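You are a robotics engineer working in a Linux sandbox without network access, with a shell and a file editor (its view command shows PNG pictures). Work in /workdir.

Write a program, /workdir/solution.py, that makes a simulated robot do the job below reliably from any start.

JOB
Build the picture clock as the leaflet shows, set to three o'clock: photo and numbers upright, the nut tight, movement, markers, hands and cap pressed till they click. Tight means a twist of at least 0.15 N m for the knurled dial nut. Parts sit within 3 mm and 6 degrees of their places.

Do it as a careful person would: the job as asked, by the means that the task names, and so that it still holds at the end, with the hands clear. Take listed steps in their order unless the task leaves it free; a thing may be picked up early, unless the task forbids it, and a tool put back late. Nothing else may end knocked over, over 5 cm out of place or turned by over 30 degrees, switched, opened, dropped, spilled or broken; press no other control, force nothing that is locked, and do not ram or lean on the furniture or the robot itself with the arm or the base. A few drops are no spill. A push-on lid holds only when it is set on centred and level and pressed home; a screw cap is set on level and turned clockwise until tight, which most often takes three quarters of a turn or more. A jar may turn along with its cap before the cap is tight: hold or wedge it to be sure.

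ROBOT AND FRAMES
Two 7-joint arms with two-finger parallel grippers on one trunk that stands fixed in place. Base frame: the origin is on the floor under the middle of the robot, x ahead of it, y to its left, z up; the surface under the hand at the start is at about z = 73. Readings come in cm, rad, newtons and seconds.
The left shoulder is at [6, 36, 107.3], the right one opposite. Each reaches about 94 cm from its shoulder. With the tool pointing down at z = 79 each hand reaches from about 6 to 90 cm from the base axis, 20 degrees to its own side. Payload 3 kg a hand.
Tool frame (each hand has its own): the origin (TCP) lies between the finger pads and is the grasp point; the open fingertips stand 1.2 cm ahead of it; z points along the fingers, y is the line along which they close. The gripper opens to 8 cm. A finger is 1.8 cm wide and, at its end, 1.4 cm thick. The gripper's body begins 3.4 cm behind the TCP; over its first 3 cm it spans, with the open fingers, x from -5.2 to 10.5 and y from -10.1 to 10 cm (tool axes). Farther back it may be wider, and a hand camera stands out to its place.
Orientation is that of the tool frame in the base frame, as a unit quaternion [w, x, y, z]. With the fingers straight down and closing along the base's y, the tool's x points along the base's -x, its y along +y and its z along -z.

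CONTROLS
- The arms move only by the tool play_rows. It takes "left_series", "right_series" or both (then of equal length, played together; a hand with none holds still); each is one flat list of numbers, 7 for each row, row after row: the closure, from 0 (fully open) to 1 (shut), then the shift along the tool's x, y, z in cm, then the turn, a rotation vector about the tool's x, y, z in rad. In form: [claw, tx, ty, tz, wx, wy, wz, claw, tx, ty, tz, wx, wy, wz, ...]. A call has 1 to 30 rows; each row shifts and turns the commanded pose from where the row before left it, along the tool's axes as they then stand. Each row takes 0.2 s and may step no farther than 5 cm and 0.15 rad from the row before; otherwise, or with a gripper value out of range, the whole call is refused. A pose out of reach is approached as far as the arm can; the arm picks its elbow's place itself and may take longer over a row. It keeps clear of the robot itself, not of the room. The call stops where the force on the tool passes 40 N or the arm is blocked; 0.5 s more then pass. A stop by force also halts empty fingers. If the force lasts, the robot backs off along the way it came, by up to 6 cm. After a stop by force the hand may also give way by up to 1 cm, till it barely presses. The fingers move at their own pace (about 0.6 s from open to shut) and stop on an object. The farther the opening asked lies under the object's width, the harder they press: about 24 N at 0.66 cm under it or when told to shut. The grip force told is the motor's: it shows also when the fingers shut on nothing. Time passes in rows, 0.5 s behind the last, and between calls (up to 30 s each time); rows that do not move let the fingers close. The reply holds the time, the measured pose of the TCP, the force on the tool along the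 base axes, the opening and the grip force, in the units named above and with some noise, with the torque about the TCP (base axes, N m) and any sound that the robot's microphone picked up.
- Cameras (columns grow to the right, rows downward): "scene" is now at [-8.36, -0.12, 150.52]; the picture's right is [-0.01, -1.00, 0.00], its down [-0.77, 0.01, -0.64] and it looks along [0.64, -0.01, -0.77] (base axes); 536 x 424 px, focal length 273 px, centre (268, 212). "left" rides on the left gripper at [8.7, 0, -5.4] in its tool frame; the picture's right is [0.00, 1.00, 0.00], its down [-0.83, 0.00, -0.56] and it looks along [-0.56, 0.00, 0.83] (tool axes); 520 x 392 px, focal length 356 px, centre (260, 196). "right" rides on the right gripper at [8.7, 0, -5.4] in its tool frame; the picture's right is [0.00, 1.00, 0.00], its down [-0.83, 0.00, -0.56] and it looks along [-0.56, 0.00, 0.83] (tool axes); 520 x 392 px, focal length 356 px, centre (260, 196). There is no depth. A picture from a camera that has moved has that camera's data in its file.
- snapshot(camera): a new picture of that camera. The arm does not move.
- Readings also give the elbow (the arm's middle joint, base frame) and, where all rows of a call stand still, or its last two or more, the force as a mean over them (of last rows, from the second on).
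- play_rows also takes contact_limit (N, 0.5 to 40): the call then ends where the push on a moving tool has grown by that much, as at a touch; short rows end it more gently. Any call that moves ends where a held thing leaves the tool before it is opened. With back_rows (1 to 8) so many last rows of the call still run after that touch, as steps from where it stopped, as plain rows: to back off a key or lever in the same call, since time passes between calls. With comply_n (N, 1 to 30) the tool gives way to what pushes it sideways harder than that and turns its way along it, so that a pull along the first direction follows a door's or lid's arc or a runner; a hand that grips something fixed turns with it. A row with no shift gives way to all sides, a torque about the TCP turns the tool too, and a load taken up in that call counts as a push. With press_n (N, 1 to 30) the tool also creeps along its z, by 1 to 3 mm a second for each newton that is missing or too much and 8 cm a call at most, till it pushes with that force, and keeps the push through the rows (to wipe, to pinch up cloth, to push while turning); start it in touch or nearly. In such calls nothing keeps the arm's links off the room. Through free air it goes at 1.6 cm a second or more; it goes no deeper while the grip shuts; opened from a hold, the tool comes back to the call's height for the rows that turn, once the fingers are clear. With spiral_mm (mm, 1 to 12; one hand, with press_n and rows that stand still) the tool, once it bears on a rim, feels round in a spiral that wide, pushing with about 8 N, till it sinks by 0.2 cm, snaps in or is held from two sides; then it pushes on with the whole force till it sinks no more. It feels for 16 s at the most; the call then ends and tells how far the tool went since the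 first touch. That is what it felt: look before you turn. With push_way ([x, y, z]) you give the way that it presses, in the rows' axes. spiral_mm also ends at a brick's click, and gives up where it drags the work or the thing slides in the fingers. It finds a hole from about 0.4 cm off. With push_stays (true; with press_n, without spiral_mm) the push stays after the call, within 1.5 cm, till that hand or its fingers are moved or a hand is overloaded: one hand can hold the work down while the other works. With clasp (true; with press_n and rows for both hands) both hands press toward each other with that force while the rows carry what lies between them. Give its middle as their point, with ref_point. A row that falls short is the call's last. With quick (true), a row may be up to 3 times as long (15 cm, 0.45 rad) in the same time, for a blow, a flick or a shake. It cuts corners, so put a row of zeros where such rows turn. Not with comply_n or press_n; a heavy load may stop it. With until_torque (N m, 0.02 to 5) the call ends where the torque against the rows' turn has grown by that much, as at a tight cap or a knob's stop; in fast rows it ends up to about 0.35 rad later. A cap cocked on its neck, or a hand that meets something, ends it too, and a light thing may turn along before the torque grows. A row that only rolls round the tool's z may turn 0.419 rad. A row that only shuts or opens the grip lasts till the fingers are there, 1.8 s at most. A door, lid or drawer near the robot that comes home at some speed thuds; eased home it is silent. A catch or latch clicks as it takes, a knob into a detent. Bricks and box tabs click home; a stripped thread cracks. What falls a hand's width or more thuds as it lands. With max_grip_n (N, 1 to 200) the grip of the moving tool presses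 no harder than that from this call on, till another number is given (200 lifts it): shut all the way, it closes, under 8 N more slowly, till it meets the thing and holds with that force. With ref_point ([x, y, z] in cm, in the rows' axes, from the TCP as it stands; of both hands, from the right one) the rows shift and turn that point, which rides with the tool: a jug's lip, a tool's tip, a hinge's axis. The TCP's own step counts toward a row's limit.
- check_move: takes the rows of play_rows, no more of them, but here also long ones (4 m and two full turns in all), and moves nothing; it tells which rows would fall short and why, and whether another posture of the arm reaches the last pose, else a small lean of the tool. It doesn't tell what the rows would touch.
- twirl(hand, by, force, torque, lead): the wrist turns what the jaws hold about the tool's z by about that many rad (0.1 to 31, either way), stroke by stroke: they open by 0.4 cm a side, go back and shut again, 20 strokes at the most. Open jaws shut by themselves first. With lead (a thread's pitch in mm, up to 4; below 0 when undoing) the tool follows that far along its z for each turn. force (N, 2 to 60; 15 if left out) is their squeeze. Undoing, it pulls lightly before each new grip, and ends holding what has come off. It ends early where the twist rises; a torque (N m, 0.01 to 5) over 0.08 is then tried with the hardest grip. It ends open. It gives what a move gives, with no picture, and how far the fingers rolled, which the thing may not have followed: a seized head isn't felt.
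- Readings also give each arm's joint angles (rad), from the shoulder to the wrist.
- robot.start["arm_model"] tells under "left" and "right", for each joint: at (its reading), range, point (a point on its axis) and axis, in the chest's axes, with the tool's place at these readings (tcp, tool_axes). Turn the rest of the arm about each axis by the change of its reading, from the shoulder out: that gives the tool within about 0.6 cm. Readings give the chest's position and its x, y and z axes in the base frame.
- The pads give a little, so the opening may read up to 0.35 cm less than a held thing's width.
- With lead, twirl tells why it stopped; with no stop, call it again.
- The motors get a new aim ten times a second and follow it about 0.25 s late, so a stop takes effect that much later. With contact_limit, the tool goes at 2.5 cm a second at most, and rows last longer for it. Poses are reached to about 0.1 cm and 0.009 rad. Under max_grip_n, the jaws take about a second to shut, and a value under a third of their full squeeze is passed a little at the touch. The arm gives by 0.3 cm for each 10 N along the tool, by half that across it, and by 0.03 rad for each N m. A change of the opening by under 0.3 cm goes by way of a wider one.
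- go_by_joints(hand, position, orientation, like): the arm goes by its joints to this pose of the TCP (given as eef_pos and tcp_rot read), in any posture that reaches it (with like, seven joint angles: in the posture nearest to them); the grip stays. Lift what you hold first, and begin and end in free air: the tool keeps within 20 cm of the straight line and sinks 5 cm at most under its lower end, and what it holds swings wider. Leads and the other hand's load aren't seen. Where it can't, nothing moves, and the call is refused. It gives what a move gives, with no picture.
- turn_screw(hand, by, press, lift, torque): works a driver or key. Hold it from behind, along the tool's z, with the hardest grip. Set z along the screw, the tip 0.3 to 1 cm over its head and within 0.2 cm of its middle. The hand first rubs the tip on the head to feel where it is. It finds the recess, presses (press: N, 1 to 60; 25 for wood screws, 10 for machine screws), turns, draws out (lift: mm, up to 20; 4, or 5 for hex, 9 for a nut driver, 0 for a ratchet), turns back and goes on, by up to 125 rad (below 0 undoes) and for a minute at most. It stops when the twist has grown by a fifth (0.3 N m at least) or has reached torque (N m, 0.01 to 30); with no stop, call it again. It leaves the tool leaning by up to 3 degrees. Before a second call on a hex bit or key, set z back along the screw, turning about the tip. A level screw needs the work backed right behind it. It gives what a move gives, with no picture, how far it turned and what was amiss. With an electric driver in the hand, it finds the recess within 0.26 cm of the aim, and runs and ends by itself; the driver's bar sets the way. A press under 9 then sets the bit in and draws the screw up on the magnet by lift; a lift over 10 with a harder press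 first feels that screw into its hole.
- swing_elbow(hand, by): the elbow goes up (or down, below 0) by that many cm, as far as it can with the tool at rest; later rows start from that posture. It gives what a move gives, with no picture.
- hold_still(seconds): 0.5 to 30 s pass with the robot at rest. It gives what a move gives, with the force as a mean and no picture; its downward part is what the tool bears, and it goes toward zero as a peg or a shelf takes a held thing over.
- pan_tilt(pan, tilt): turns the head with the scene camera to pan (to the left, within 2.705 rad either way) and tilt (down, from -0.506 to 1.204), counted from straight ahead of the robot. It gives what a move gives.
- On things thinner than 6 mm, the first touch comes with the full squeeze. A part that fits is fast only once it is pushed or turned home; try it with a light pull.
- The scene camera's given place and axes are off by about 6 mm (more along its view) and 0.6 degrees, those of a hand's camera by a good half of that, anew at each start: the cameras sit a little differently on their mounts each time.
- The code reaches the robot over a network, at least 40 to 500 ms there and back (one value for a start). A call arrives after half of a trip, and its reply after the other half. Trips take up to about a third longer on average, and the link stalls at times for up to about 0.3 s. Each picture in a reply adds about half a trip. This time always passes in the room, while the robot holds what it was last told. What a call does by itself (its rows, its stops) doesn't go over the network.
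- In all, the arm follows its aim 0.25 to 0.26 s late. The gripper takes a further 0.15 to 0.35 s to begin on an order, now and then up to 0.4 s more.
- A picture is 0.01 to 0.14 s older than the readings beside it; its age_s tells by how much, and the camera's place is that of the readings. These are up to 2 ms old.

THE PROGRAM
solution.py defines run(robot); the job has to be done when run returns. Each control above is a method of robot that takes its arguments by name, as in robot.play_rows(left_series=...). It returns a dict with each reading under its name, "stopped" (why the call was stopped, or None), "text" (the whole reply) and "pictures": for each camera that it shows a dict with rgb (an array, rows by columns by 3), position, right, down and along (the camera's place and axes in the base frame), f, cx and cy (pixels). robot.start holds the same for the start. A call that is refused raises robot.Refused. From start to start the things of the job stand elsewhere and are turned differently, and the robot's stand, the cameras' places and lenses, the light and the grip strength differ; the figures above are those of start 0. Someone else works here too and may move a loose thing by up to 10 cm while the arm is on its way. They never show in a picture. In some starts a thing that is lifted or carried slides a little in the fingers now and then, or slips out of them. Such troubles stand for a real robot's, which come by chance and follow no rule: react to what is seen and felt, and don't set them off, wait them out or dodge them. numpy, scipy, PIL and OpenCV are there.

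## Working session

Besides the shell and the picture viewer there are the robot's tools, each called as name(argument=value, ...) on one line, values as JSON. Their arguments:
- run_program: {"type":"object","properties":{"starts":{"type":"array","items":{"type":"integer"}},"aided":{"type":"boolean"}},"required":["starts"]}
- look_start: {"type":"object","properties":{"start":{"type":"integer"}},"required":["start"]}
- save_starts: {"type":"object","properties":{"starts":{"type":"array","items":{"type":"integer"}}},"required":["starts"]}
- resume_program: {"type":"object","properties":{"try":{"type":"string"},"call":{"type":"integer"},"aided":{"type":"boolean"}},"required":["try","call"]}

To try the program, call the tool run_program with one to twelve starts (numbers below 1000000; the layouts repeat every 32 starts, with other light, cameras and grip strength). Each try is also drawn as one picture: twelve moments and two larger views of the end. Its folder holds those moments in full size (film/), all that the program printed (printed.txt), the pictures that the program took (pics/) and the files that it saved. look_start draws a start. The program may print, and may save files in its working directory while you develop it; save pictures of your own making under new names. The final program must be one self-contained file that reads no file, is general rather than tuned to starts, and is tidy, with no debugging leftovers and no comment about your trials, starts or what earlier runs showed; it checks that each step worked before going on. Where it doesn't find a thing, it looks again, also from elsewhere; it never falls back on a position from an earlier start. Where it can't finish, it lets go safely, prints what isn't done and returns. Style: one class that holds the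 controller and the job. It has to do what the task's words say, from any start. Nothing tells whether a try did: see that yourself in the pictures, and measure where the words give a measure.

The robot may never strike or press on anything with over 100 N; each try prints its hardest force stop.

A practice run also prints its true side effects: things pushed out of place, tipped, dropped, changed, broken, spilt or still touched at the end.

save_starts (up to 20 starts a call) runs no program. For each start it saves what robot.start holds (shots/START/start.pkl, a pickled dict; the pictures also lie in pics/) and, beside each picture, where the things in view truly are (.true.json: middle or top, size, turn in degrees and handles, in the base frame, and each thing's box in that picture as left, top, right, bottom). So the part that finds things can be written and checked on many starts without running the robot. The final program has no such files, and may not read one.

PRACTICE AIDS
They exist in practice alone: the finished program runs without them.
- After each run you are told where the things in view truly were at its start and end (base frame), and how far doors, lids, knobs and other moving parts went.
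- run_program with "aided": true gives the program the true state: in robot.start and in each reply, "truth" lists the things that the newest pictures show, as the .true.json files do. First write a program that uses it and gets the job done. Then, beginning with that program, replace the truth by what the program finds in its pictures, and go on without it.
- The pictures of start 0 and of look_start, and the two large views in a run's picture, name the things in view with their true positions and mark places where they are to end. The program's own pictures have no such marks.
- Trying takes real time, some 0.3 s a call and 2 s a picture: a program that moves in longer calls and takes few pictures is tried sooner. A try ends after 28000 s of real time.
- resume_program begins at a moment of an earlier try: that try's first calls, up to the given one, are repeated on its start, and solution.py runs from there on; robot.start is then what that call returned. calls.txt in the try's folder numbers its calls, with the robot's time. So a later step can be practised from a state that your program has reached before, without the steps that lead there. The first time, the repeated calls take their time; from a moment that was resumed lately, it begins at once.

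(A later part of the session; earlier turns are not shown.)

View /workdir/v/a.png

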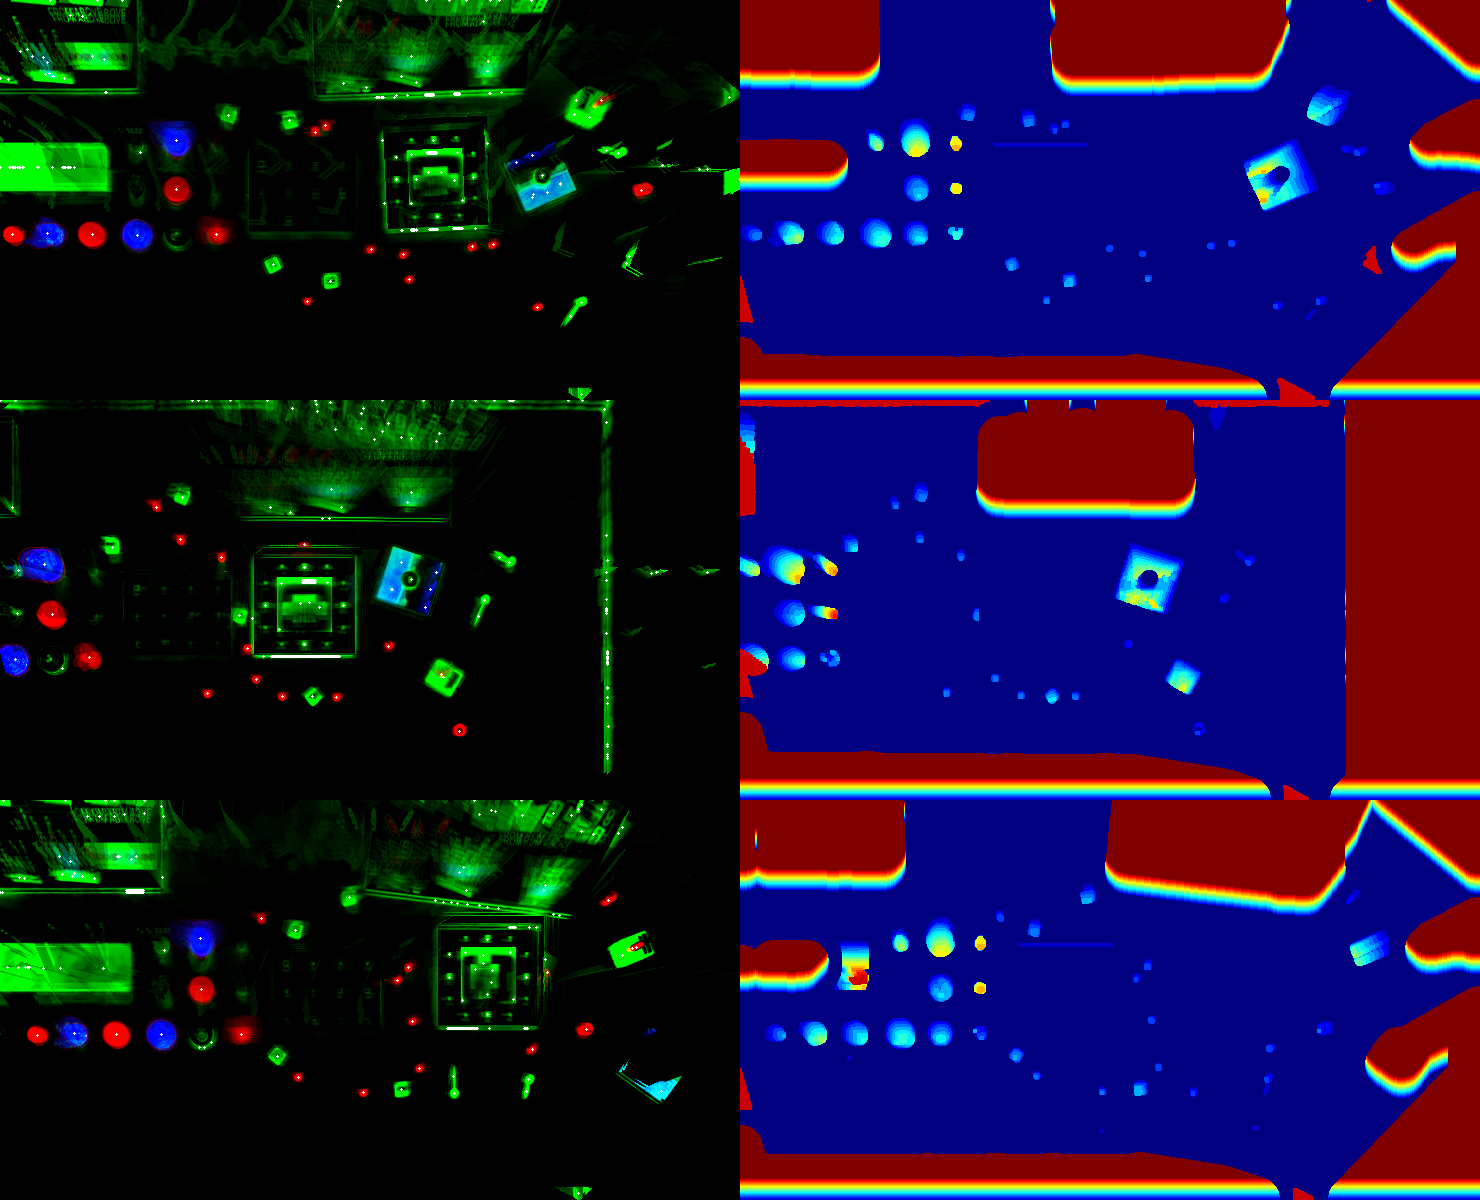

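```bash
cd /workdir; ls; ls dev runs v | head -150; wc -l dev/*.py | tail -40; nproc; free -m
```

```text
dev
pics
runs
shots
solution.py
start0
v
dev:
a_geometry.py
b_vision.py
base.py
base2.py
base3.py
c_scene.py
cal0.npy
cal0r.npy
dl.py
fit0.py
fitcase.py
fitparts.py
q1.py
q2.py
q3.py
q4.py
q5.py
q6.py
q7.py
t1.py

runs:
002_start1
004_start0
005_start0
006_start1
007_start0
008_start0
009_start0
009_start1
009_start10
009_start11
009_start17
009_start22
010_start0
011_start0
012_start0
013_start0
014_start0
015_start0
016_start32
016_start33
016_start35
016_start41
016_start42
016_start43
016_start49
016_start54
016_start56
016_start58
016_start59
016_start61

v:
a.png
b.png
b32.pkl
b33.pkl
b35.pkl
b41.pkl
b42.pkl
b43.pkl
b49.pkl
b54.pkl
b56.pkl
b58.pkl
b59.pkl
b61.pkl
m0.png
m1.png
o1.txt
o2.txt
p32.pkl
p33.pkl
p35.pkl
p41.pkl
p49.pkl
p54.pkl
p56.pkl
p58.pkl
p59.pkl
  208 dev/a_geometry.py
  224 dev/b_vision.py
   49 dev/base.py
   24 dev/base2.py
   30 dev/base3.py
  223 dev/c_scene.py
   59 dev/dl.py
   69 dev/fit0.py
   29 dev/fitcase.py
   34 dev/fitparts.py
   12 dev/q1.py
   21 dev/q2.py
   13 dev/q3.py
    7 dev/q4.py
   11 dev/q5.py
    6 dev/q6.py
   15 dev/q7.py
   22 dev/t1.py
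 1056 total
2
               total        used        free      shared  buff/cache   available
Mem:            3987         328        3489          13         386        3659
Swap:              0           0           0
```

```bash
cd /workdir; cat dev/a_geometry.py dev/b_vision.py
```

```text
"""Builds the picture clock as its leaflet shows it, set to three o'clock.

Every part is a small solid model. Parts are found, and followed in the fingers, by laying
the model's edges on the pictures of the hand cameras. Lengths are in cm, angles in rad.
"""
from itertools import product
from types import SimpleNamespace as Bag

import cv2
import numpy as np
from scipy import ndimage
from scipy.spatial import cKDTree
from scipy.spatial.transform import Rotation

TABLE = 73.0
UP = np.array([0.0, 0.0, 1.0])
QUARTER = np.pi / 2


# ---------------------------------------------------------------- poses (4 x 4 matrices)

def rigid(at=(0, 0, 0), turn=(0, 0, 0)):
    pose = np.eye(4)
    pose[:3, :3] = cv2.Rodrigues(np.array(turn, float))[0]
    pose[:3, 3] = at
    return pose


def yawed(at, yaw):
    return rigid(at, (0, 0, yaw))


def inverse(pose):
    return np.linalg.inv(pose)


def carry(pose, points):
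    return np.asarray(points) @ pose[:3, :3].T + pose[:3, 3]


def nudged(pose, step):
    """The pose shifted by step[:3] and turned about its own origin by step[3:], in outer axes."""
    out = rigid(turn=step[3:]) @ pose
    out[:3, 3] = pose[:3, 3] + step[:3]
    return out


def shifted(pose, shift):
    return rigid(shift) @ pose


def turn_between(first, second):
    return Rotation.from_matrix(second[:3, :3] @ first[:3, :3].T).as_rotvec()


def gap(first, second):
    """Level distance between two poses."""
    return float(np.hypot(*(first[:2, 3] - second[:2, 3])))


def heading(pose):
    return float(np.arctan2(pose[1, 0], pose[0, 0]))


def lean(pose):
    return float(np.arccos(np.clip(pose[2, 2], -1, 1)))


def wrap(angle, period=2 * np.pi):
    return (angle + period / 2) % period - period / 2


def unit(vectors):
    return vectors / np.maximum(np.linalg.norm(vectors, axis=-1, keepdims=True), 1e-9)


def tool_pose(at, yaw, pitch=0.0):
    """Fingers down. At yaw 0 they close along y; pitch swings them away from the camera's side."""
    return yawed(at, yaw) @ rigid(turn=(0, np.pi - pitch, 0))


# ---------------------------------------------------------------- solid models

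def ring(radius, x=0.0, y=0.0, count=24):
    angle = (np.arange(count) + 0.5) * 2 * np.pi / count
    return np.c_[x + radius * np.cos(angle), y + radius * np.sin(angle)]


def oblong(x0, x1, y0, y1):
    return np.array([(x0, y0), (x1, y0), (x1, y1), (x0, y1)], float)


def square(half, x=0.0, y=0.0):
    return oblong(x - half, x + half, y - half, y + half)


def solid(outline, levels, paint):
    """A convex body: the outline (anticlockwise), scaled at each (scale, height) of levels."""
    rings = np.array([np.c_[np.multiply(outline, s), np.full(len(outline), z)] for s, z in levels])
    ahead = np.roll(rings, -1, axis=1)
    sides = unit(np.cross(ahead[:-1] - rings[:-1], rings[1:] - rings[:-1]))
    lid = np.broadcast_to(UP, rings[:1].shape)
    faces = np.concatenate([-lid, sides, lid])
    edges = [(rings, ahead, faces[:-1], faces[1:], True),
             (rings[:-1], rings[1:], np.roll(sides, 1, axis=1), sides, len(outline) < 12)]
    normals = np.vstack([-UP, sides.reshape(-1, 3), UP])
    anchors = np.vstack([rings[0, 0], rings[:-1].reshape(-1, 3), rings[-1, 0]])
    return Bag(edges=edges, paint=paint, corners=rings.reshape(-1, 3),
               planes=(normals, (normals * anchors).sum(1)))


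def prism(outline, low, high, paint):
    return solid(outline, [(1, low), (1, high)], paint)


def lathe(levels, paint):
    return solid(ring(1.0), levels, paint)


def mark(outline, height, facing=1):
    """A line on a level face: the rim of a hole, or print."""
    points = np.c_[outline, np.full(len(outline), height)]
    normal = np.broadcast_to(UP * facing, points.shape)
    return Bag(edges=[(points, np.roll(points, -1, axis=0), normal, normal, True)], paint=None, corners=None)


def shape(spacing, *pieces, probe=0.11):
    """Pieces joined into a model that holds points along all of its edges."""
    rows = []
    for piece in pieces:
        for *arrays, sharp in piece.edges:
            for start, end, one, other in zip(*(np.reshape(a, (-1, 3)) for a in arrays)):
                length = np.linalg.norm(end - start)
                count = max(1, round(length / spacing))
                for share in (np.arange(count) + 0.5) / count:
                    rows.append((start + share * (end - start), (end - start) / length, one, other,
                                 length / count, sharp, PAINTS.index(piece.paint)))
    points, along, one, other, length, sharp, paint = (np.array(column) for column in zip(*rows))
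    bodies = [piece for piece in pieces if piece.corners is not None]
    corners = np.vstack([body.corners for body in bodies])
    return Bag(points=points, along=along, one=one, other=other, length=length, sharp=sharp, paint=paint,
               bodies=bodies, corners=corners, middle=(corners.min(0) + corners.max(0)) / 2,
               extent=np.linalg.norm(np.ptp(corners, axis=0)) / 2, probe=probe)


def clock_hand(hole, blade):
    return shape(0.3, prism(ring(0.9), 0, 0.8, "dark"), prism(np.array(blade), 0, 0.15, "dark"),
                 mark(ring(hole, count=12), 0.8), mark(ring(hole, count=12), 0, -1))


PAINTS = (None, "brass", "dark", "blue")
TILE_HOLES = {9: (-7.8, 0), 6: (0, -7.8), 3: (7.8, 0), 12: (0, 7.8)}
STUD_HOLES = [(4.5, 7.8), (7.8, 4.5), (7.8, -4.5), (4.5, -7.8), (-4.5, -7.8), (-7.8, -4.5), (-7.8, 4.5), (-4.5, 7.8)]
RACK_SQUARE_HOLES = [(-8.1, 5.6), (2.7, 0), (8.1, 0), (-2.7, -5.6)]
RACK_ROUND_HOLES = [h for h in product((-8.1, -2.7, 2.7, 8.1), (-5.6, 0, 5.6)) if h not in RACK_SQUARE_HOLES]
POCKET = [(-2.53, -3.63), (2.53, -3.63), (2.53, -2.1), (4.6, -2.1), (4.6, 0.7), (2.53, 0.7), (2.53, 2.23),
          (-2.53, 2.23), (-2.53, 0.7), (-4.6, 0.7), (-4.6, -2.1), (-2.53, -2.1)]
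CASE_TOP, CASE_FLOOR, RACK_TOP, RECESS, PIN = 3.6, 2.1, 1.6, 5.63, 0.8

SHAPES = {
    "case": shape(0.6, prism(square(10), 0, CASE_FLOOR, None),
                  *[prism(bar, CASE_FLOOR, CASE_TOP, None) for bar in (
                      oblong(-10, 10, RECESS, 10), oblong(-10, 10, -10, -RECESS),
                      oblong(RECESS, 10, -10, 10), oblong(-10, -RECESS, -10, 10))]),
    "case face": shape(0.5, prism(square(10), 0, CASE_TOP, None), mark(square(RECESS), CASE_TOP),
                       *[mark(square(0.62, *h), CASE_TOP) for h in TILE_HOLES.values()],
                       *[mark(ring(0.41, *h, count=10), CASE_TOP) for h in STUD_HOLES]),
    "pocket": shape(0.4, prism(square(0.01), 0, 0.01, None), mark(np.array(POCKET), CASE_FLOOR)),
    "rack": shape(0.5, prism(oblong(-10.6, 10.6, -8.2, 8.2), 0, RACK_TOP, None),
                  *[mark(square(0.62, *h), RACK_TOP) for h in RACK_SQUARE_HOLES],
                  *[mark(ring(0.42, *h, count=10), RACK_TOP) for h in RACK_ROUND_HOLES]),
    "movement": shape(0.35, prism(oblong(-2.5, 2.5, -3.6, 2.2), 0, 1.6, "dark"),
                      mark(oblong(-1.83, 1.83, -3.05, -1.8), 1.6), prism(ring(0.6, count=16), 1.6, 4.0, "brass"),
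                      prism(ring(0.4, count=12), 4.0, 4.9, None), prism(ring(0.2, count=12), 4.9, 6.3, None)),
    "photo": shape(0.5, prism(square(5.6), 0, 0.4, "blue"), prism(ring(1.68), 0.4, 1.4, None),
                   mark(ring(0.66, count=12), 1.4), probe=0.6),
    "nut": shape(0.3, lathe([(1.3, 0), (1.3, 0.76)], "brass"),
                 mark(ring(0.65, count=16), 0.76), mark(ring(0.65, count=16), 0, -1)),
    "tile": shape(0.25, prism(square(1.3), PIN, 1.7, "dark"), prism(square(0.6), 0, PIN, "dark")),
    "stud": shape(0.2, lathe([(0.8, PIN), (0.8, 1.6), (0.7, 1.7)], "brass"),
                  prism(ring(0.39, count=12), 0, PIN, "brass")),
    "hour": clock_hand(0.44, [(0.8, -0.28), (2.65, -0.58), (4.2, -0.08), (4.2, 0.08), (2.65, 0.58), (0.8, 0.28)]),
    "minute": clock_hand(0.24, [(0.28, 0.8), (0.4, 3.8), (0.08, 6.2), (-0.08, 6.2), (-0.4, 3.8), (-0.28, 0.8)]),
    "cap": shape(0.2, lathe([(0.81, 0), (0.81, 0.8), (0.46, 1.1)], "brass"), mark(ring(0.24, count=8), 0, -1)),
    "candle": shape(0.5, prism(ring(1.1), 0, 8.8, None)),
}


def turns(count, period=2 * np.pi):
    return np.arange(count) * period / count


# paint and half widths of a part's blob, the middle of its thickest piece, the (tilt, yaws) it can rest in
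KINDS = {
    "movement": Bag(paint="dark", widths=(1.5, 4), hub=(0, -0.7, 0.8), rests=[(0, turns(12, np.pi))],
                    twins=(QUARTER, np.pi, QUARTER)),
    "photo": Bag(paint="blue", widths=(3, 7), hub=(0, 0, 0.4), rests=[(0, turns(12, QUARTER))], twins=()),
    "nut": Bag(paint="brass", widths=(0.3, 1.9), hub=(0, 0, 0.4), rests=[(0, [0]), (QUARTER, turns(6, np.pi))], twins=()),
    "tile": Bag(paint="dark", widths=(0.3, 2.3), hub=(0, 0, 1.25), twins=(), rests=[
        (0, turns(6, QUARTER)), (np.pi, turns(6, QUARTER)), (0.85, turns(16)), (QUARTER, turns(16))]),
    "stud": Bag(paint="brass", widths=(0.3, 1.5), hub=(0, 0, 1.25), twins=(), rests=[
        (0, [0]), (np.pi, [0]), (1.1, turns(12)), (QUARTER, turns(12))]),
    "hour": Bag(paint="dark", widths=(0.3, 1.5), hub=(0, 0, 0.4), rests=[(0, turns(24))], twins=()),
    "minute": Bag(paint="dark", widths=(0.3, 1.5), hub=(0, 0, 0.4), rests=[(0, turns(36))], twins=()),
    "cap": Bag(paint="brass", widths=(0.3, 1.5), hub=(0, 0, 0.5), twins=(), rests=[
        (0, [0]), (np.pi, [0]), (QUARTER, turns(8))]),
}
LEAFLET_LEAN = 0.33


# ---------------------------------------------------------------- pictures

MOUNT = rigid((8.64, 0, -5.37)) @ rigid(turn=(0, -0.597, 0)) @ rigid(turn=(0, 0, QUARTER))
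FLAT = (1.0, 1.0, 0, 0, 0, 0.3)


def finger_outlines(width):
    """For each finger, corners that span its pad and its shank, in the tool's frame."""
    pad = list(product((-0.9, 0.9), (0, 1.4), (-0.7, 1.2)))
    shank = list(product((-1.05, 1.05), (0.7, 1.5), (-0.7,))) + list(product((-1.1, 1.1), (1.4, 2.8), (-2.6,)))
    return [(np.array(part) + (0, width / 2, 0)) * (1, side, 1) for side in (1, -1) for part in (pad, shank)]


def ramp(values, low, high):
    return np.clip((values - low) / (high - low), 0, 1)


def hues(rgb):
    """Red over green and green over blue, as logarithms."""
    return np.log(np.float32(rgb) + 8) @ np.float32([[1, 0], [-1, 1], [0, -1]])


def wood_hue(pictures):
    """The colour that most of a camera's pictures of the table show."""
    seen = np.vstack([hues(cv2.blur(picture["rgb"], (5, 5))[:280:6, ::6]).reshape(-1, 2) for picture in pictures])
    warm = seen[(seen.sum(1) > np.percentile(seen.sum(1), 45)) & (seen.sum(1) < np.percentile(seen.sum(1), 95))]
    return np.median(warm, 0)


def paint_map(smooth, wood):
    """How much each pixel looks like wood, brass, dark plastic and the photo's blue."""
    red, green = np.moveaxis(hues(smooth) - wood, 2, 0)
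    small = cv2.resize(smooth[..., 0], None, fx=0.25, fy=0.25, interpolation=cv2.INTER_AREA)
    around = cv2.morphologyEx(cv2.medianBlur(np.uint8(small), 11), cv2.MORPH_CLOSE, np.ones((27, 27), np.uint8))
    shade = np.log((cv2.resize(np.float32(around), smooth.shape[1::-1]) + 8) / (smooth[..., 0] + 8))
    blue = ramp(-red, 0.28, 0.4)
    brass = ramp(green - 1.2 * red, 0.07, 0.25) * ramp(red, -0.2, -0.1)
    dark = ramp(shade, 0.2, 0.65) * ramp(-red - green, 0.05, 0.25)
    timber = ramp(cv2.GaussianBlur(2.2 * red - green, (0, 0), 1.0), -0.085, -0.045) * (1 - dark)
    return np.uint8(255 * np.dstack([timber, brass, dark, blue]))


def make_view(picture, hand, width, camera):
    """A hand camera's picture with its edge and colour maps. camera: its mount's error and its colour of wood."""
    told = np.eye(4)
    told[:3, :3] = Rotation.from_matrix(np.array([picture[k] for k in ("right", "down", "along")]).T).as_matrix()
    told[:3, 3] = picture["position"]
    rgb = np.ascontiguousarray(picture["rgb"])
    smooth = cv2.GaussianBlur(np.float32(rgb), (0, 0), 0.8)
    mixed = smooth @ np.float32([[0.33, 0.8, 0.4], [0.45, -0.8, 0.6], [0.22, 0, -1.0]])
    level = cv2.GaussianBlur(mixed[..., 0], (0, 0), 2.0)[..., None] + 25
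    dx, dy = (np.int16(cv2.Sobel(mixed, -1, k, 1 - k, scale=1250) / level) for k in (1, 0))
    view = Bag(hand=hand, rgb=rgb, told=told, tool=told @ inverse(MOUNT), f=picture["f"], dx=dx, dy=dy,
               centre=np.array([picture["cx"], picture["cy"]]) - 0.5, paint=paint_map(smooth, camera.wood))
    aim_view(view, camera.fault)
    view.free = np.zeros(rgb.shape[:2], np.uint8)
    view.free[2:-2, 2:-2] = 1
    for corners in finger_outlines(width):
        fill_hull(view.free, project(view, carry(view.tool, corners)), 0)
    view.free = cv2.erode(view.free, np.ones((5, 5), np.uint8))
    return view


def aim_view(view, fault):
    view.pose = view.told @ fault
    view.eye = view.pose[:3, 3]


def fill_hull(image, pixels, value):
    cv2.fillConvexPoly(image, cv2.convexHull(np.int32(np.round(np.multiply(pixels, 16)))), value, shift=4)


def project(view, points, pose=None):
    pose = view.pose if pose is None else pose
    local = (points - pose[:3, 3]) @ pose[:3, :3]
    return local[..., :2] / np.maximum(local[..., 2:], 0.5) * view.f + view.centre


def sample(image, pixels):
    """The image's values at these pixels (any leading shape), zero outside."""
    flat = np.float32(pixels).reshape(-1, pixels.shape[-2], 2)
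    values = cv2.remap(image, flat, None, cv2.INTER_LINEAR)
    return np.float32(values.reshape(pixels.shape[:-1] + image.shape[2:]))


def magnification(view, point):
    """Pixels for one cm at that point."""
    return view.f / max((point - view.eye) @ view.pose[:3, 2], 1.0)


def hidden(points, eye, things):
    """Which of the points the things, given as (shape, pose), hide from the eye."""
    out = np.zeros(len(points), bool)
    for model, pose in things:
        back = inverse(pose)
        start = carry(back, points)
        ray = unit(carry(back, eye) - start)
        if np.linalg.norm(np.cross(model.middle - start, ray), axis=1).min() > model.extent:
            continue
        for normals, offsets in (body.planes for body in model.bodies):
            slope = ray @ normals.T
            way = (offsets - 0.01 - start @ normals.T) / np.where(np.abs(slope) < 1e-9, 1e-9, slope)
            leaves = np.where(slope > -1e-9, way, np.inf).min(1)
            out |= leaves > np.maximum(np.where(slope <= -1e-9, way, -np.inf).max(1), 0) + 0.01
    return out


def visible(view, points, blockers=()):
    seen = sample(view.free, project(view, points)) > 0
    if seen.any():
        seen[seen] = ~hidden(points[seen], view.eye, blockers)
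    return seen


def trace(view, model, pose, blockers=()):
    """The model's edge points that the view shows, with their pixels and outward normals."""
    sight = unit(carry(inverse(pose), view.eye) - model.points)
    one, other = (sight * model.one).sum(1), (sight * model.other).sum(1)
    rim = (one > 0) != (other > 0)
    keep = np.flatnonzero(rim | model.sharp & (np.minimum(one, other) > 0.12))
    itself = [(model, pose)] if len(model.bodies) > 1 else []
    if len(keep):
        keep = keep[visible(view, carry(pose, model.points[keep]), itself + list(blockers))]
    world = carry(pose, model.points[keep])
    pixels = project(view, world)
    tangent = (project(view, world + 0.01 * model.along[keep] @ pose[:3, :3].T) - pixels) * 100
    outward = project(view, world + 0.01 * (model.one + model.other)[keep] @ pose[:3, :3].T) - pixels
    normal = unit(tangent[:, ::-1] * (1, -1))
    normal *= np.where((normal * outward).sum(1) < 0, -1, 1)[:, None]
    return Bag(view=view, points=model.points[keep], pixels=pixels, normal=normal, rim=rim[keep],
               paint=model.paint[keep], length=model.length[keep] * np.linalg.norm(tangent, axis=1),
               scale=magnification(view, carry(pose, model.middle)))


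def traces(views, model, pose, blockers=()):
    return [edges for edges in (trace(view, model, pose, blockers) for view in views) if len(edges.points) > 3]


def edge_strength(view, pixels, normal):
    """How sharply the colour changes across the normal."""
    change = sample(view.dx, pixels) * normal[..., :1] + sample(view.dy, pixels) * normal[..., 1:]
    return np.sqrt(np.einsum("...i,...i", change, change)) / 1e4


def match(edges, reach):
    """Looks reach cm along each normal for the picture's edge; adds its pixel and a weight."""
    edges.reach = max(1.5, round(2 * reach * edges.scale) / 2)
    steps = np.arange(-edges.reach - 0.5, edges.reach + 0.6, 0.5)
    pixels = edges.pixels[:, None] + edges.normal[:, None] * steps[:, None]
    strength = edge_strength(edges.view, pixels, edges.normal[:, None])
    peak = (strength[:, 1:-1] >= strength[:, :-2]) & (strength[:, 1:-1] > strength[:, 2:])
    merit = peak * np.sqrt(strength[:, 1:-1]) * np.exp(-0.5 * (steps[1:-1] / edges.reach) ** 2)
    best, row = merit.argmax(1) + 1, np.arange(len(pixels))
    before, top, after = (strength[row, best + k] for k in (-1, 0, 1))
    edges.offset = steps[best] + 0.25 * np.clip((before - after) / np.minimum(before - 2 * top + after, -1e-6), -1, 1)
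    edges.found = edges.pixels + edges.normal * edges.offset[:, None]
    edges.clear = peak.any(1) * np.clip(top / 0.045, 0, 1)
    edges.length = edges.length * np.where(edges.rim | (edges.paint != 1), 1.0, 0.3)
    edges.weight = edges.clear ** 2 * np.clip(edges.length / 4, 0, 1)
    return edges


def misfit(edges, pose, camera=None):
    return ((project(edges.view, carry(pose, edges.points), camera) - edges.found) * edges.normal).sum(1)


def descend(errors, matched, start, spread):
    """Robust least squares on errors(x) in pixels; spread is how far each x is expected from zero."""
    weight = np.concatenate([edges.weight for edges in matched])
    tolerance = np.concatenate([np.full(len(edges.weight), edges.reach / 3) for edges in matched])
    x, free = start.copy(), np.flatnonzero(spread)
    now = errors(x)
    slope = np.array([(errors(x + 1e-4 * np.eye(len(x))[k]) - now) / 1e-4 for k in free]).T
    step = np.zeros(len(free))
    for _ in range(5):
        trust = weight / (1 + ((now + slope @ step) / tolerance) ** 2)
        step = -np.linalg.solve(slope.T * trust @ slope + np.diag(spread[free] ** -2.0),
                                slope.T * trust @ now + x[free] / spread[free] ** 2)
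    x[free] += step
    return x


def refine(views, model, pose, spread=FLAT, reaches=(0.3, 0.2, 0.1, 0.05), blockers=(), frame=None):
    """Moves the pose, in the axes of frame or else the base's, till the model's edges lie on those of the views."""
    frame = yawed(carry(pose, model.middle), 0) if frame is None else frame
    local, x = inverse(frame) @ pose, np.zeros(6)

    def moved(y):
        return frame @ rigid(y[:3], y[3:]) @ local

    for reach in reaches:
        matched = [match(edges, reach) for edges in traces(views, model, moved(x), blockers)]
        if matched:
            x = descend(lambda y: np.concatenate([misfit(edges, moved(y)) for edges in matched]),
                        matched, x, np.array(spread, float))
    return moved(x)


def agreement(views, model, pose, blockers=()):
    """The share of the model's visible edges that the views bear out."""
    good, total = 0.0, 20.0
    for edges in traces(views, model, pose, blockers):
        match(edges, 0.08)
        good += edges.length @ (edges.clear * np.exp(-(edges.offset / max(0.9, 0.05 * edges.scale)) ** 2))
        total += edges.length.sum()
    return good / total


def contrast(views, model, pose, shifts=((0, 0, 0),), blockers=()):
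    """For each shift of the pose, how much more of the model's paint lies inside its outline than outside."""
    good, total = np.zeros(len(shifts)), 20.0
    middle = carry(pose, model.middle)
    for edges in traces(views, model, pose, blockers):
        rim = np.flatnonzero(edges.rim & (edges.paint > 0))
        if len(rim):
            moves = project(edges.view, middle + shifts) - project(edges.view, middle)
            across = edges.normal[rim] * max(1.3, model.probe * edges.scale)
            inside, outside = (sample(edges.view.paint, edges.pixels[rim] + side * across + moves[:, None])
                               [:, np.arange(len(rim)), edges.paint[rim]] for side in (-1, 1))
            good += (inside - outside) @ edges.length[rim] / 255
            total += edges.length[rim].sum()
    return good / total
```

```bash
cd /workdir; cat dev/c_scene.py dev/dl.py
```

```text
# ---------------------------------------------------------------- the table, mapped from above

CELL, CORNER, CELLS = 0.2, np.array([24.0, -80.0]), (400, 740)


def map_pixels(points):
    """Column and row of base points on the map."""
    return ((np.asarray(points)[..., :2] - CORNER) / CELL)[..., ::-1]


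def map_cells(points):
    column, row = np.moveaxis(np.int32(map_pixels(points) + 0.5), -1, 0)
    return np.clip(row, 0, CELLS[0] - 1), np.clip(column, 0, CELLS[1] - 1)


def map_place(cell):
    return CORNER + CELL * np.asarray(cell)


def blurred(image, width):
    return cv2.GaussianBlur(np.float32(image), (0, 0), width / CELL)


def distance_to(mask):
    return CELL * cv2.distanceTransform(np.uint8(~mask), cv2.DIST_L2, cv2.DIST_MASK_PRECISE)


def from_above(view, image, height):
    """The image as it falls on a level plane that high over the table."""
    plane = np.array([[0, CELL, CORNER[0]], [CELL, 0, CORNER[1]], [0, 0, TABLE + height]])
    plane[:, 2] -= view.eye
    lens = np.array([[view.f, 0, view.centre[0]], [0, view.f, view.centre[1]], [0, 0, 1]])
    return cv2.warpPerspective(image, lens @ view.pose[:3, :3].T @ plane, CELLS[::-1],
                               flags=cv2.INTER_LINEAR | cv2.WARP_INVERSE_MAP)


def votes(views, images, height, blockers=()):
    """The mean of the views' images on a level plane, and how many views see each cell."""
    total, count = 0, np.zeros(CELLS, np.uint16)
    for view, image in zip(views, images):
        seen = from_above(view, view.free, height)
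        for corners in (carry(pose, body.corners) for model, pose in blockers for body in model.bodies):
            above = np.maximum(corners[:, 2:] - TABLE - height, 0)
            if above.any():
                throw = above / np.maximum(view.eye[2] - corners[:, 2:], 1)
                fill_hull(seen, map_pixels(corners + (corners - view.eye) * throw), 0)
        laid = from_above(view, image, height)
        total = total + np.uint16(cv2.bitwise_and(laid, laid, mask=seen)).reshape(CELLS + (-1,))
        count += seen
    return np.float32(total) / np.float32(255 * np.maximum(count, 1))[..., None], count


def relief(things):
    """The height over the table of the things, given as (shape, pose), for each cell."""
    heights = np.zeros(CELLS, np.float32)
    bodies = [carry(pose, body.corners) for model, pose in things for body in model.bodies]
    for corners in sorted(bodies, key=lambda corners: corners[:, 2].max()):
        fill_hull(heights, map_pixels(corners), corners[:, 2].max() - TABLE)
    return heights


def find_board(views, holes, height, period):
    """The pose of the case or the rack, from the pattern of its holes."""
    greys = [np.log(np.float32(cv2.blur(view.rgb[..., 1], (3, 3))) + 10) for view in views]
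    spots = [np.uint8(255 * ramp(cv2.morphologyEx(g, cv2.MORPH_BLACKHAT, np.ones((21, 21))), 0.1, 0.6)) for g in greys]
    mean, count = votes(views, spots, height)
    mean = mean[..., 0] * (count > 1)
    spot = np.clip(blurred(mean, 0.35) - blurred(mean, 1.0), -0.05, 0.1)
    tries = []
    for yaw in np.arange(0, period, 0.035):
        offsets = np.int32(np.round(carry(yawed((0, 0, 0), yaw), np.c_[holes, np.zeros(len(holes))])[:, :2] / CELL))
        total = sum(np.roll(spot, -offset, (0, 1)) for offset in offsets)
        tries.append((total.max(), yawed((*map_place(np.unravel_index(total.argmax(), CELLS)), TABLE), yaw)))
    return max(tries, key=lambda found: found[0])[1]


def calibrate(views, boards, cameras):
    """Fits the boards, given as (shape, pose), and the errors of both cameras' mounts to all views at once."""
    spread = np.array([0.3, 0.3, 0.3, 0.01, 0.01, 0.01] * len(cameras) + list(FLAT) * len(boards))
    x = np.zeros(len(spread))

    def unpack(y):
        steps = y.reshape(-1, 6)
        return ({hand: rigid(step[:3], step[3:]) for hand, step in zip(cameras, steps)},
                [(model, nudged(pose, step)) for (model, pose), step in zip(boards, steps[len(cameras):])])

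    def errors(y):
        faults, placed = unpack(y)
        return np.concatenate([misfit(edges, placed[k][1], edges.view.told @ faults[edges.view.hand])
                               for k, edges in matched])

    for reach in (0.8, 0.6, 0.4, 0.25, 0.15, 0.1):
        placed = unpack(x)[1]
        matched = [(k, match(edges, reach)) for k, (model, pose) in enumerate(placed)
                   for edges in traces(views, model, pose, placed[:k] + placed[k + 1:])]
        x = descend(errors, [edges for _, edges in matched], x, spread)
        for hand, fault in unpack(x)[0].items():
            cameras[hand].fault = fault
        for view in views:
            aim_view(view, cameras[view.hand].fault)
    return [pose for _, pose in unpack(x)[1]]


def upright_case(views, pose):
    """Of the case's four quarter turns, the one whose pocket lies where the views show it."""
    turns = [pose @ yawed((0, 0, 0), k * QUARTER) for k in range(4)]
    return max(turns, key=lambda turn: agreement(views, SHAPES["pocket"], turn, [(SHAPES["case"], turn)]))


def find_obstacles(views, boards, parts):
    """Heights of all that has no model: what no view shows to be bare wood. Also what is still poorly seen."""
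    images = [np.ascontiguousarray(view.paint[..., 0]) for view in views]
    wood, count = votes(views, images, 0.1, boards)
    on_board = relief(boards) > 0
    covered = (wood[..., 0] < 0.4) & ~on_board
    wide = distance_to(distance_to(~covered) > 4.0) < 4.5
    for part in parts:
        if part.kind == "photo":
            wide &= distance_to(relief([solid_of(part)]) > 0) > 1.5
    heights, column = np.where(covered, 1.0, 0), np.ones(CELLS, bool)
    for height in np.arange(1.0, 13, 0.8):
        column &= votes(views, images, height, boards)[0][..., 0] < 0.3
        heights[column] = height + 0.8
    known = (distance_to(wide | (relief(boards[:1]) > 0)) < 3.0) | on_board
    known |= (distance_to(relief([solid_of(part) for part in parts]) > 0) < 1.0) & (heights < 7)
    heights = cv2.morphologyEx(np.float32(heights * ~known), cv2.MORPH_OPEN, np.ones((4, 4), np.uint8))
    rows = np.arange(CELLS[0])[:, None]
    behind_foot = CELL * (rows - np.maximum.accumulate(np.where(wide, 0, rows)))
    heights = np.maximum(heights, np.where(wide, np.minimum(1 + behind_foot / LEAFLET_LEAN, 28), 0))
    return np.float32(heights), count


# ---------------------------------------------------------------- loose parts

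def solid_of(part):
    return SHAPES[part.kind], part.pose


def hub_of(part):
    return carry(part.pose, KINDS[part.kind].hub)


def resting(kind, tilt, yaw, place, floor):
    """The pose of a part that lies on the floor with its hub over the place."""
    pose = rigid(turn=(0, 0, yaw)) @ rigid(turn=(0, tilt, 0))
    pose[:2, 3] = place[:2] - carry(pose, KINDS[kind].hub)[:2]
    pose[2, 3] = floor - carry(pose, SHAPES[kind].corners)[:, 2].min()
    return pose


def find_spots(views, floors, blockers):
    """Blobs of the parts' paints, as (paint, place, half width), for floors of the given heights."""
    images = [np.ascontiguousarray(view.paint[..., 1:]) for view in views]
    best = np.zeros(CELLS + (3,), np.float32)
    for floor in np.unique(floors):
        near = (distance_to(floors == floor) < 0.6)[..., None]
        for height in (0.4, 1.25):
            best = np.maximum(best, near * votes(views, images, floor + height, blockers)[0])
    spots = []
    for k, paint in enumerate(PAINTS[1:]):
        blob = ndimage.binary_fill_holes(blurred(best[..., k], 0.15) > 0.35)
        depth = blurred(distance_to(~blob), 0.2)
        for cell in np.argwhere((depth > 0.3) & (depth == cv2.dilate(depth, np.ones((7, 7), np.uint8)))):
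            spots.append((paint, map_place(cell), float(depth[tuple(cell)])))
    return sorted(spots, key=lambda spot: -spot[2])


def best_views(views, point, blockers, most):
    """The views that show this point largest."""
    probes = point + np.c_[ring(0.8, count=4), np.zeros(4)]
    shown = [view for view in views if visible(view, probes, blockers).sum() > 1]
    return sorted(shown, key=lambda view: -magnification(view, point))[:most]


def merit(views, kind, pose, blockers=()):
    return (agreement(views, SHAPES[kind], pose, blockers) + contrast(views, SHAPES[kind], pose, blockers=blockers)[0]) / 2


def identify(views, spot, floors, sockets, blockers):
    """The part and the way of lying that explain a blob best."""
    paint, place, width = spot
    floor = TABLE + floors[map_cells(place)]
    views = best_views(views, np.r_[place, floor + 1.0], blockers, 7)
    shifts = np.array(list(product(np.linspace(-0.5, 0.5, 7), np.linspace(-0.5, 0.5, 7), [0])))
    guesses = []
    for kind, traits in KINDS.items():
        if traits.paint != paint or not traits.widths[0] < width < traits.widths[1]:
            continue
        ways = [(tilt, yaws, floor) for tilt, yaws in traits.rests]
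        if kind in ("tile", "stud") and np.linalg.norm(sockets - place, axis=1).min() < 0.9:
            ways.append((*traits.rests[0], floor - PIN))
        for tilt, yaws, level in ways:
            poses = [resting(kind, tilt, yaw, place, level) for yaw in yaws]
            scores = np.array([contrast(views[:4], SHAPES[kind], pose, shifts) for pose in poses])
            turn, shift = np.unravel_index(scores.argmax(), scores.shape)
            guesses.append((scores.max(), kind, shifted(poses[turn], shifts[shift])))
    parts = []
    for score, kind, pose in sorted(guesses, key=lambda guess: -guess[0])[:6]:
        if score > 0.15:
            pose = refine(views, SHAPES[kind], pose, blockers=blockers)
            for turn in KINDS[kind].twins:
                hub = rigid(KINDS[kind].hub)
                twin = refine(views, SHAPES[kind], pose @ hub @ yawed((0, 0, 0), turn) @ inverse(hub), blockers=blockers)
                pose = max(pose, twin, key=lambda one: agreement(views, SHAPES[kind], one, blockers))
            parts.append(Bag(kind=kind, pose=pose, merit=merit(views, kind, pose, blockers), views=len(views)))
    parts.sort(key=lambda part: -part.merit)
    if parts: parts[0].rivals = [(p.kind, round(np.degrees(lean(p.pose))), round(p.merit, 2)) for p in parts[1:3]]
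    return parts[0] if parts else None


def find_parts(views, boards, sockets, wanted=lambda place: True):
    """The loose parts that the views show, on the table or on the boards."""
    floors, parts = relief(boards), []
    for spot in find_spots(views, floors, boards):
        taken = relief([solid_of(part) for part in parts if KINDS[part.kind].paint == spot[0] or part.kind in ("movement", "photo")])
        if wanted(spot[1]) and not taken[map_cells(spot[1])]:
            part = identify(views, spot, floors, sockets, boards)
            if part and part.merit > 0.3:
                part.width = spot[2]
                parts.append(part)
    return parts
import os; os.environ['OMP_NUM_THREADS']='1'; os.environ['OPENBLAS_NUM_THREADS']='1'
import glob,pickle,json,time,sys
for f in sorted(glob.glob('/workdir/dev/[a-e]_*.py')): exec(compile(open(f).read(),f,'exec'))
cv2.setNumThreads(1)
np.set_printoptions(precision=3,suppress=True,linewidth=170)
STARTS=[32,33,35,41,42,43,49,54,56,58,59,61]
def survey(s):
    S=pickle.load(open(sorted(glob.glob(f'/workdir/runs/*_start{s}/survey.pkl'))[-1],'rb'))
    cams={h:Bag(fault=np.eye(4),wood=wood_hue([v['pic'] for v in S if v['hand']==h])) for h in ('left','right')}
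    V=[make_view(v['pic'],v['hand'],v['read'][v['hand']+'_width'],cams[v['hand']]) for v in S]
    T={}
    for v in S:
        for t in v['truth'] or []: T[(t['name'],tuple(t['centre']))]=t
    return V,list(T.values()),cams
def old(f,hand,cam,width=8.0): return make_view(pickle.load(open(f,'rb'))['pic'],hand,width,cam)
def show(view,items,k=2,box=None,gamma=.8):
    im=cv2.resize(view.rgb[...,::-1],None,fx=k,fy=k,interpolation=cv2.INTER_CUBIC); im=np.uint8(255*(im/255.)**gamma); mid=None
    for m,p in items:
        e=trace(view,SHAPES[m] if isinstance(m,str) else m,p)
        for u,v in e.pixels: cv2.circle(im,(int(round((u+.5)*k-.5)),int(round((v+.5)*k-.5))),1 if k>2.5 else 0,(0,0,255),-1)
        if mid is None: mid=project(view,carry(p,(SHAPES[m] if isinstance(m,str) else m).middle))*k
    if box: im=cv2.getRectSubPix(im,(box,box),(float(mid[0]),float(mid[1])))
    return im
def sheet(ims,n,name='a'):
    ims=list(ims); ims+=[ims[0]*0]*(-len(ims)%n)
    cv2.imwrite(f'/workdir/v/{name}.png',np.vstack([np.hstack(ims[i:i+n]) for i in range(0,len(ims),n)]))
def heat(a,lo,hi): return cv2.applyColorMap(np.uint8(255*ramp(a,lo,hi))[::-1,::-1],cv2.COLORMAP_JET)
def boards(s):
    V,T,cams=survey(s); f=f'/workdir/v/b{s}.pkl'
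    if os.path.exists(f):
        case,rack,faults=pickle.load(open(f,'rb'))
        for h in cams: cams[h].fault=faults[h]
        for v in V: aim_view(v,faults[v.hand])
    else:
        case=find_board(V,list(TILE_HOLES.values())+STUD_HOLES,CASE_TOP,QUARTER)
        rack=find_board(V,RACK_ROUND_HOLES+RACK_SQUARE_HOLES,RACK_TOP,np.pi)
        case,rack=calibrate(V,[(SHAPES['case face'],case),(SHAPES['rack'],rack)],cams)
        case=upright_case(V,case)
        rack=max((rack,rack@yawed((0,0,0),np.pi)),key=lambda p:agreement(V,SHAPES['rack'],p))
        pickle.dump((case,rack,{h:cams[h].fault for h in cams}),open(f,'wb'))
    return V,T,cams,case,rack

def kind_of(n):
    for k,w in [('movement','movement'),('photo','photo'),('nut','dial nut'),('tile','tile'),('stud','stud'),('hour','hour hand'),('minute','minute'),('cap','center cap')]:
        if w in n: return k
def centre(p): return carry(p.pose,SHAPES[p.kind].middle)
def socks(case,rack): return np.vstack([carry(P,np.c_[H,np.zeros(len(H))])[:,:2] for P,H in [(case,list(TILE_HOLES.values())+STUD_HOLES),(rack,RACK_ROUND_HOLES+RACK_SQUARE_HOLES)]])
def judge(P,T):
    used=set(); good=[]; errs=[]
    for t in T:
        k=kind_of(t['name'])
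        if not k: continue
        d=[np.hypot(*(centre(p)[:2]-t['centre'][:2])) for p in P]; i=int(np.argmin(d)); p=P[i]
        if d[i]>(3 if k in('hour','minute','movement') else 1.2): print('   MISS',k,t['centre'],t.get('tilt')); continue
        used.add(i); per={'tile':90,'photo':90}.get(k,360); dy=0 if k in('stud','nut','cap') or t['tilt']>5 else wrap(np.degrees(heading(p.pose))-t['yaw'],per)
        if p.kind!=k or abs(np.degrees(lean(p.pose))-t['tilt'])>8 or d[i]>.25 or abs(dy)>4: print('   BAD',k,t['centre'],t['tilt'],'->',p.kind,round(np.degrees(lean(p.pose))),round(d[i],2),round(dy),round(p.merit,2),p.views,getattr(p,'rivals',''))
        else: good.append(p.merit); errs.append(d[i])
    print('   extra',[(p.kind,round(np.degrees(lean(p.pose))),*map(round,centre(p)[:2]),round(float(p.merit),2)) for i,p in enumerate(P) if i not in used])
    print('   good',len(good),np.sort(good)[:4].round(2),'err',np.max(errs).round(2))
```

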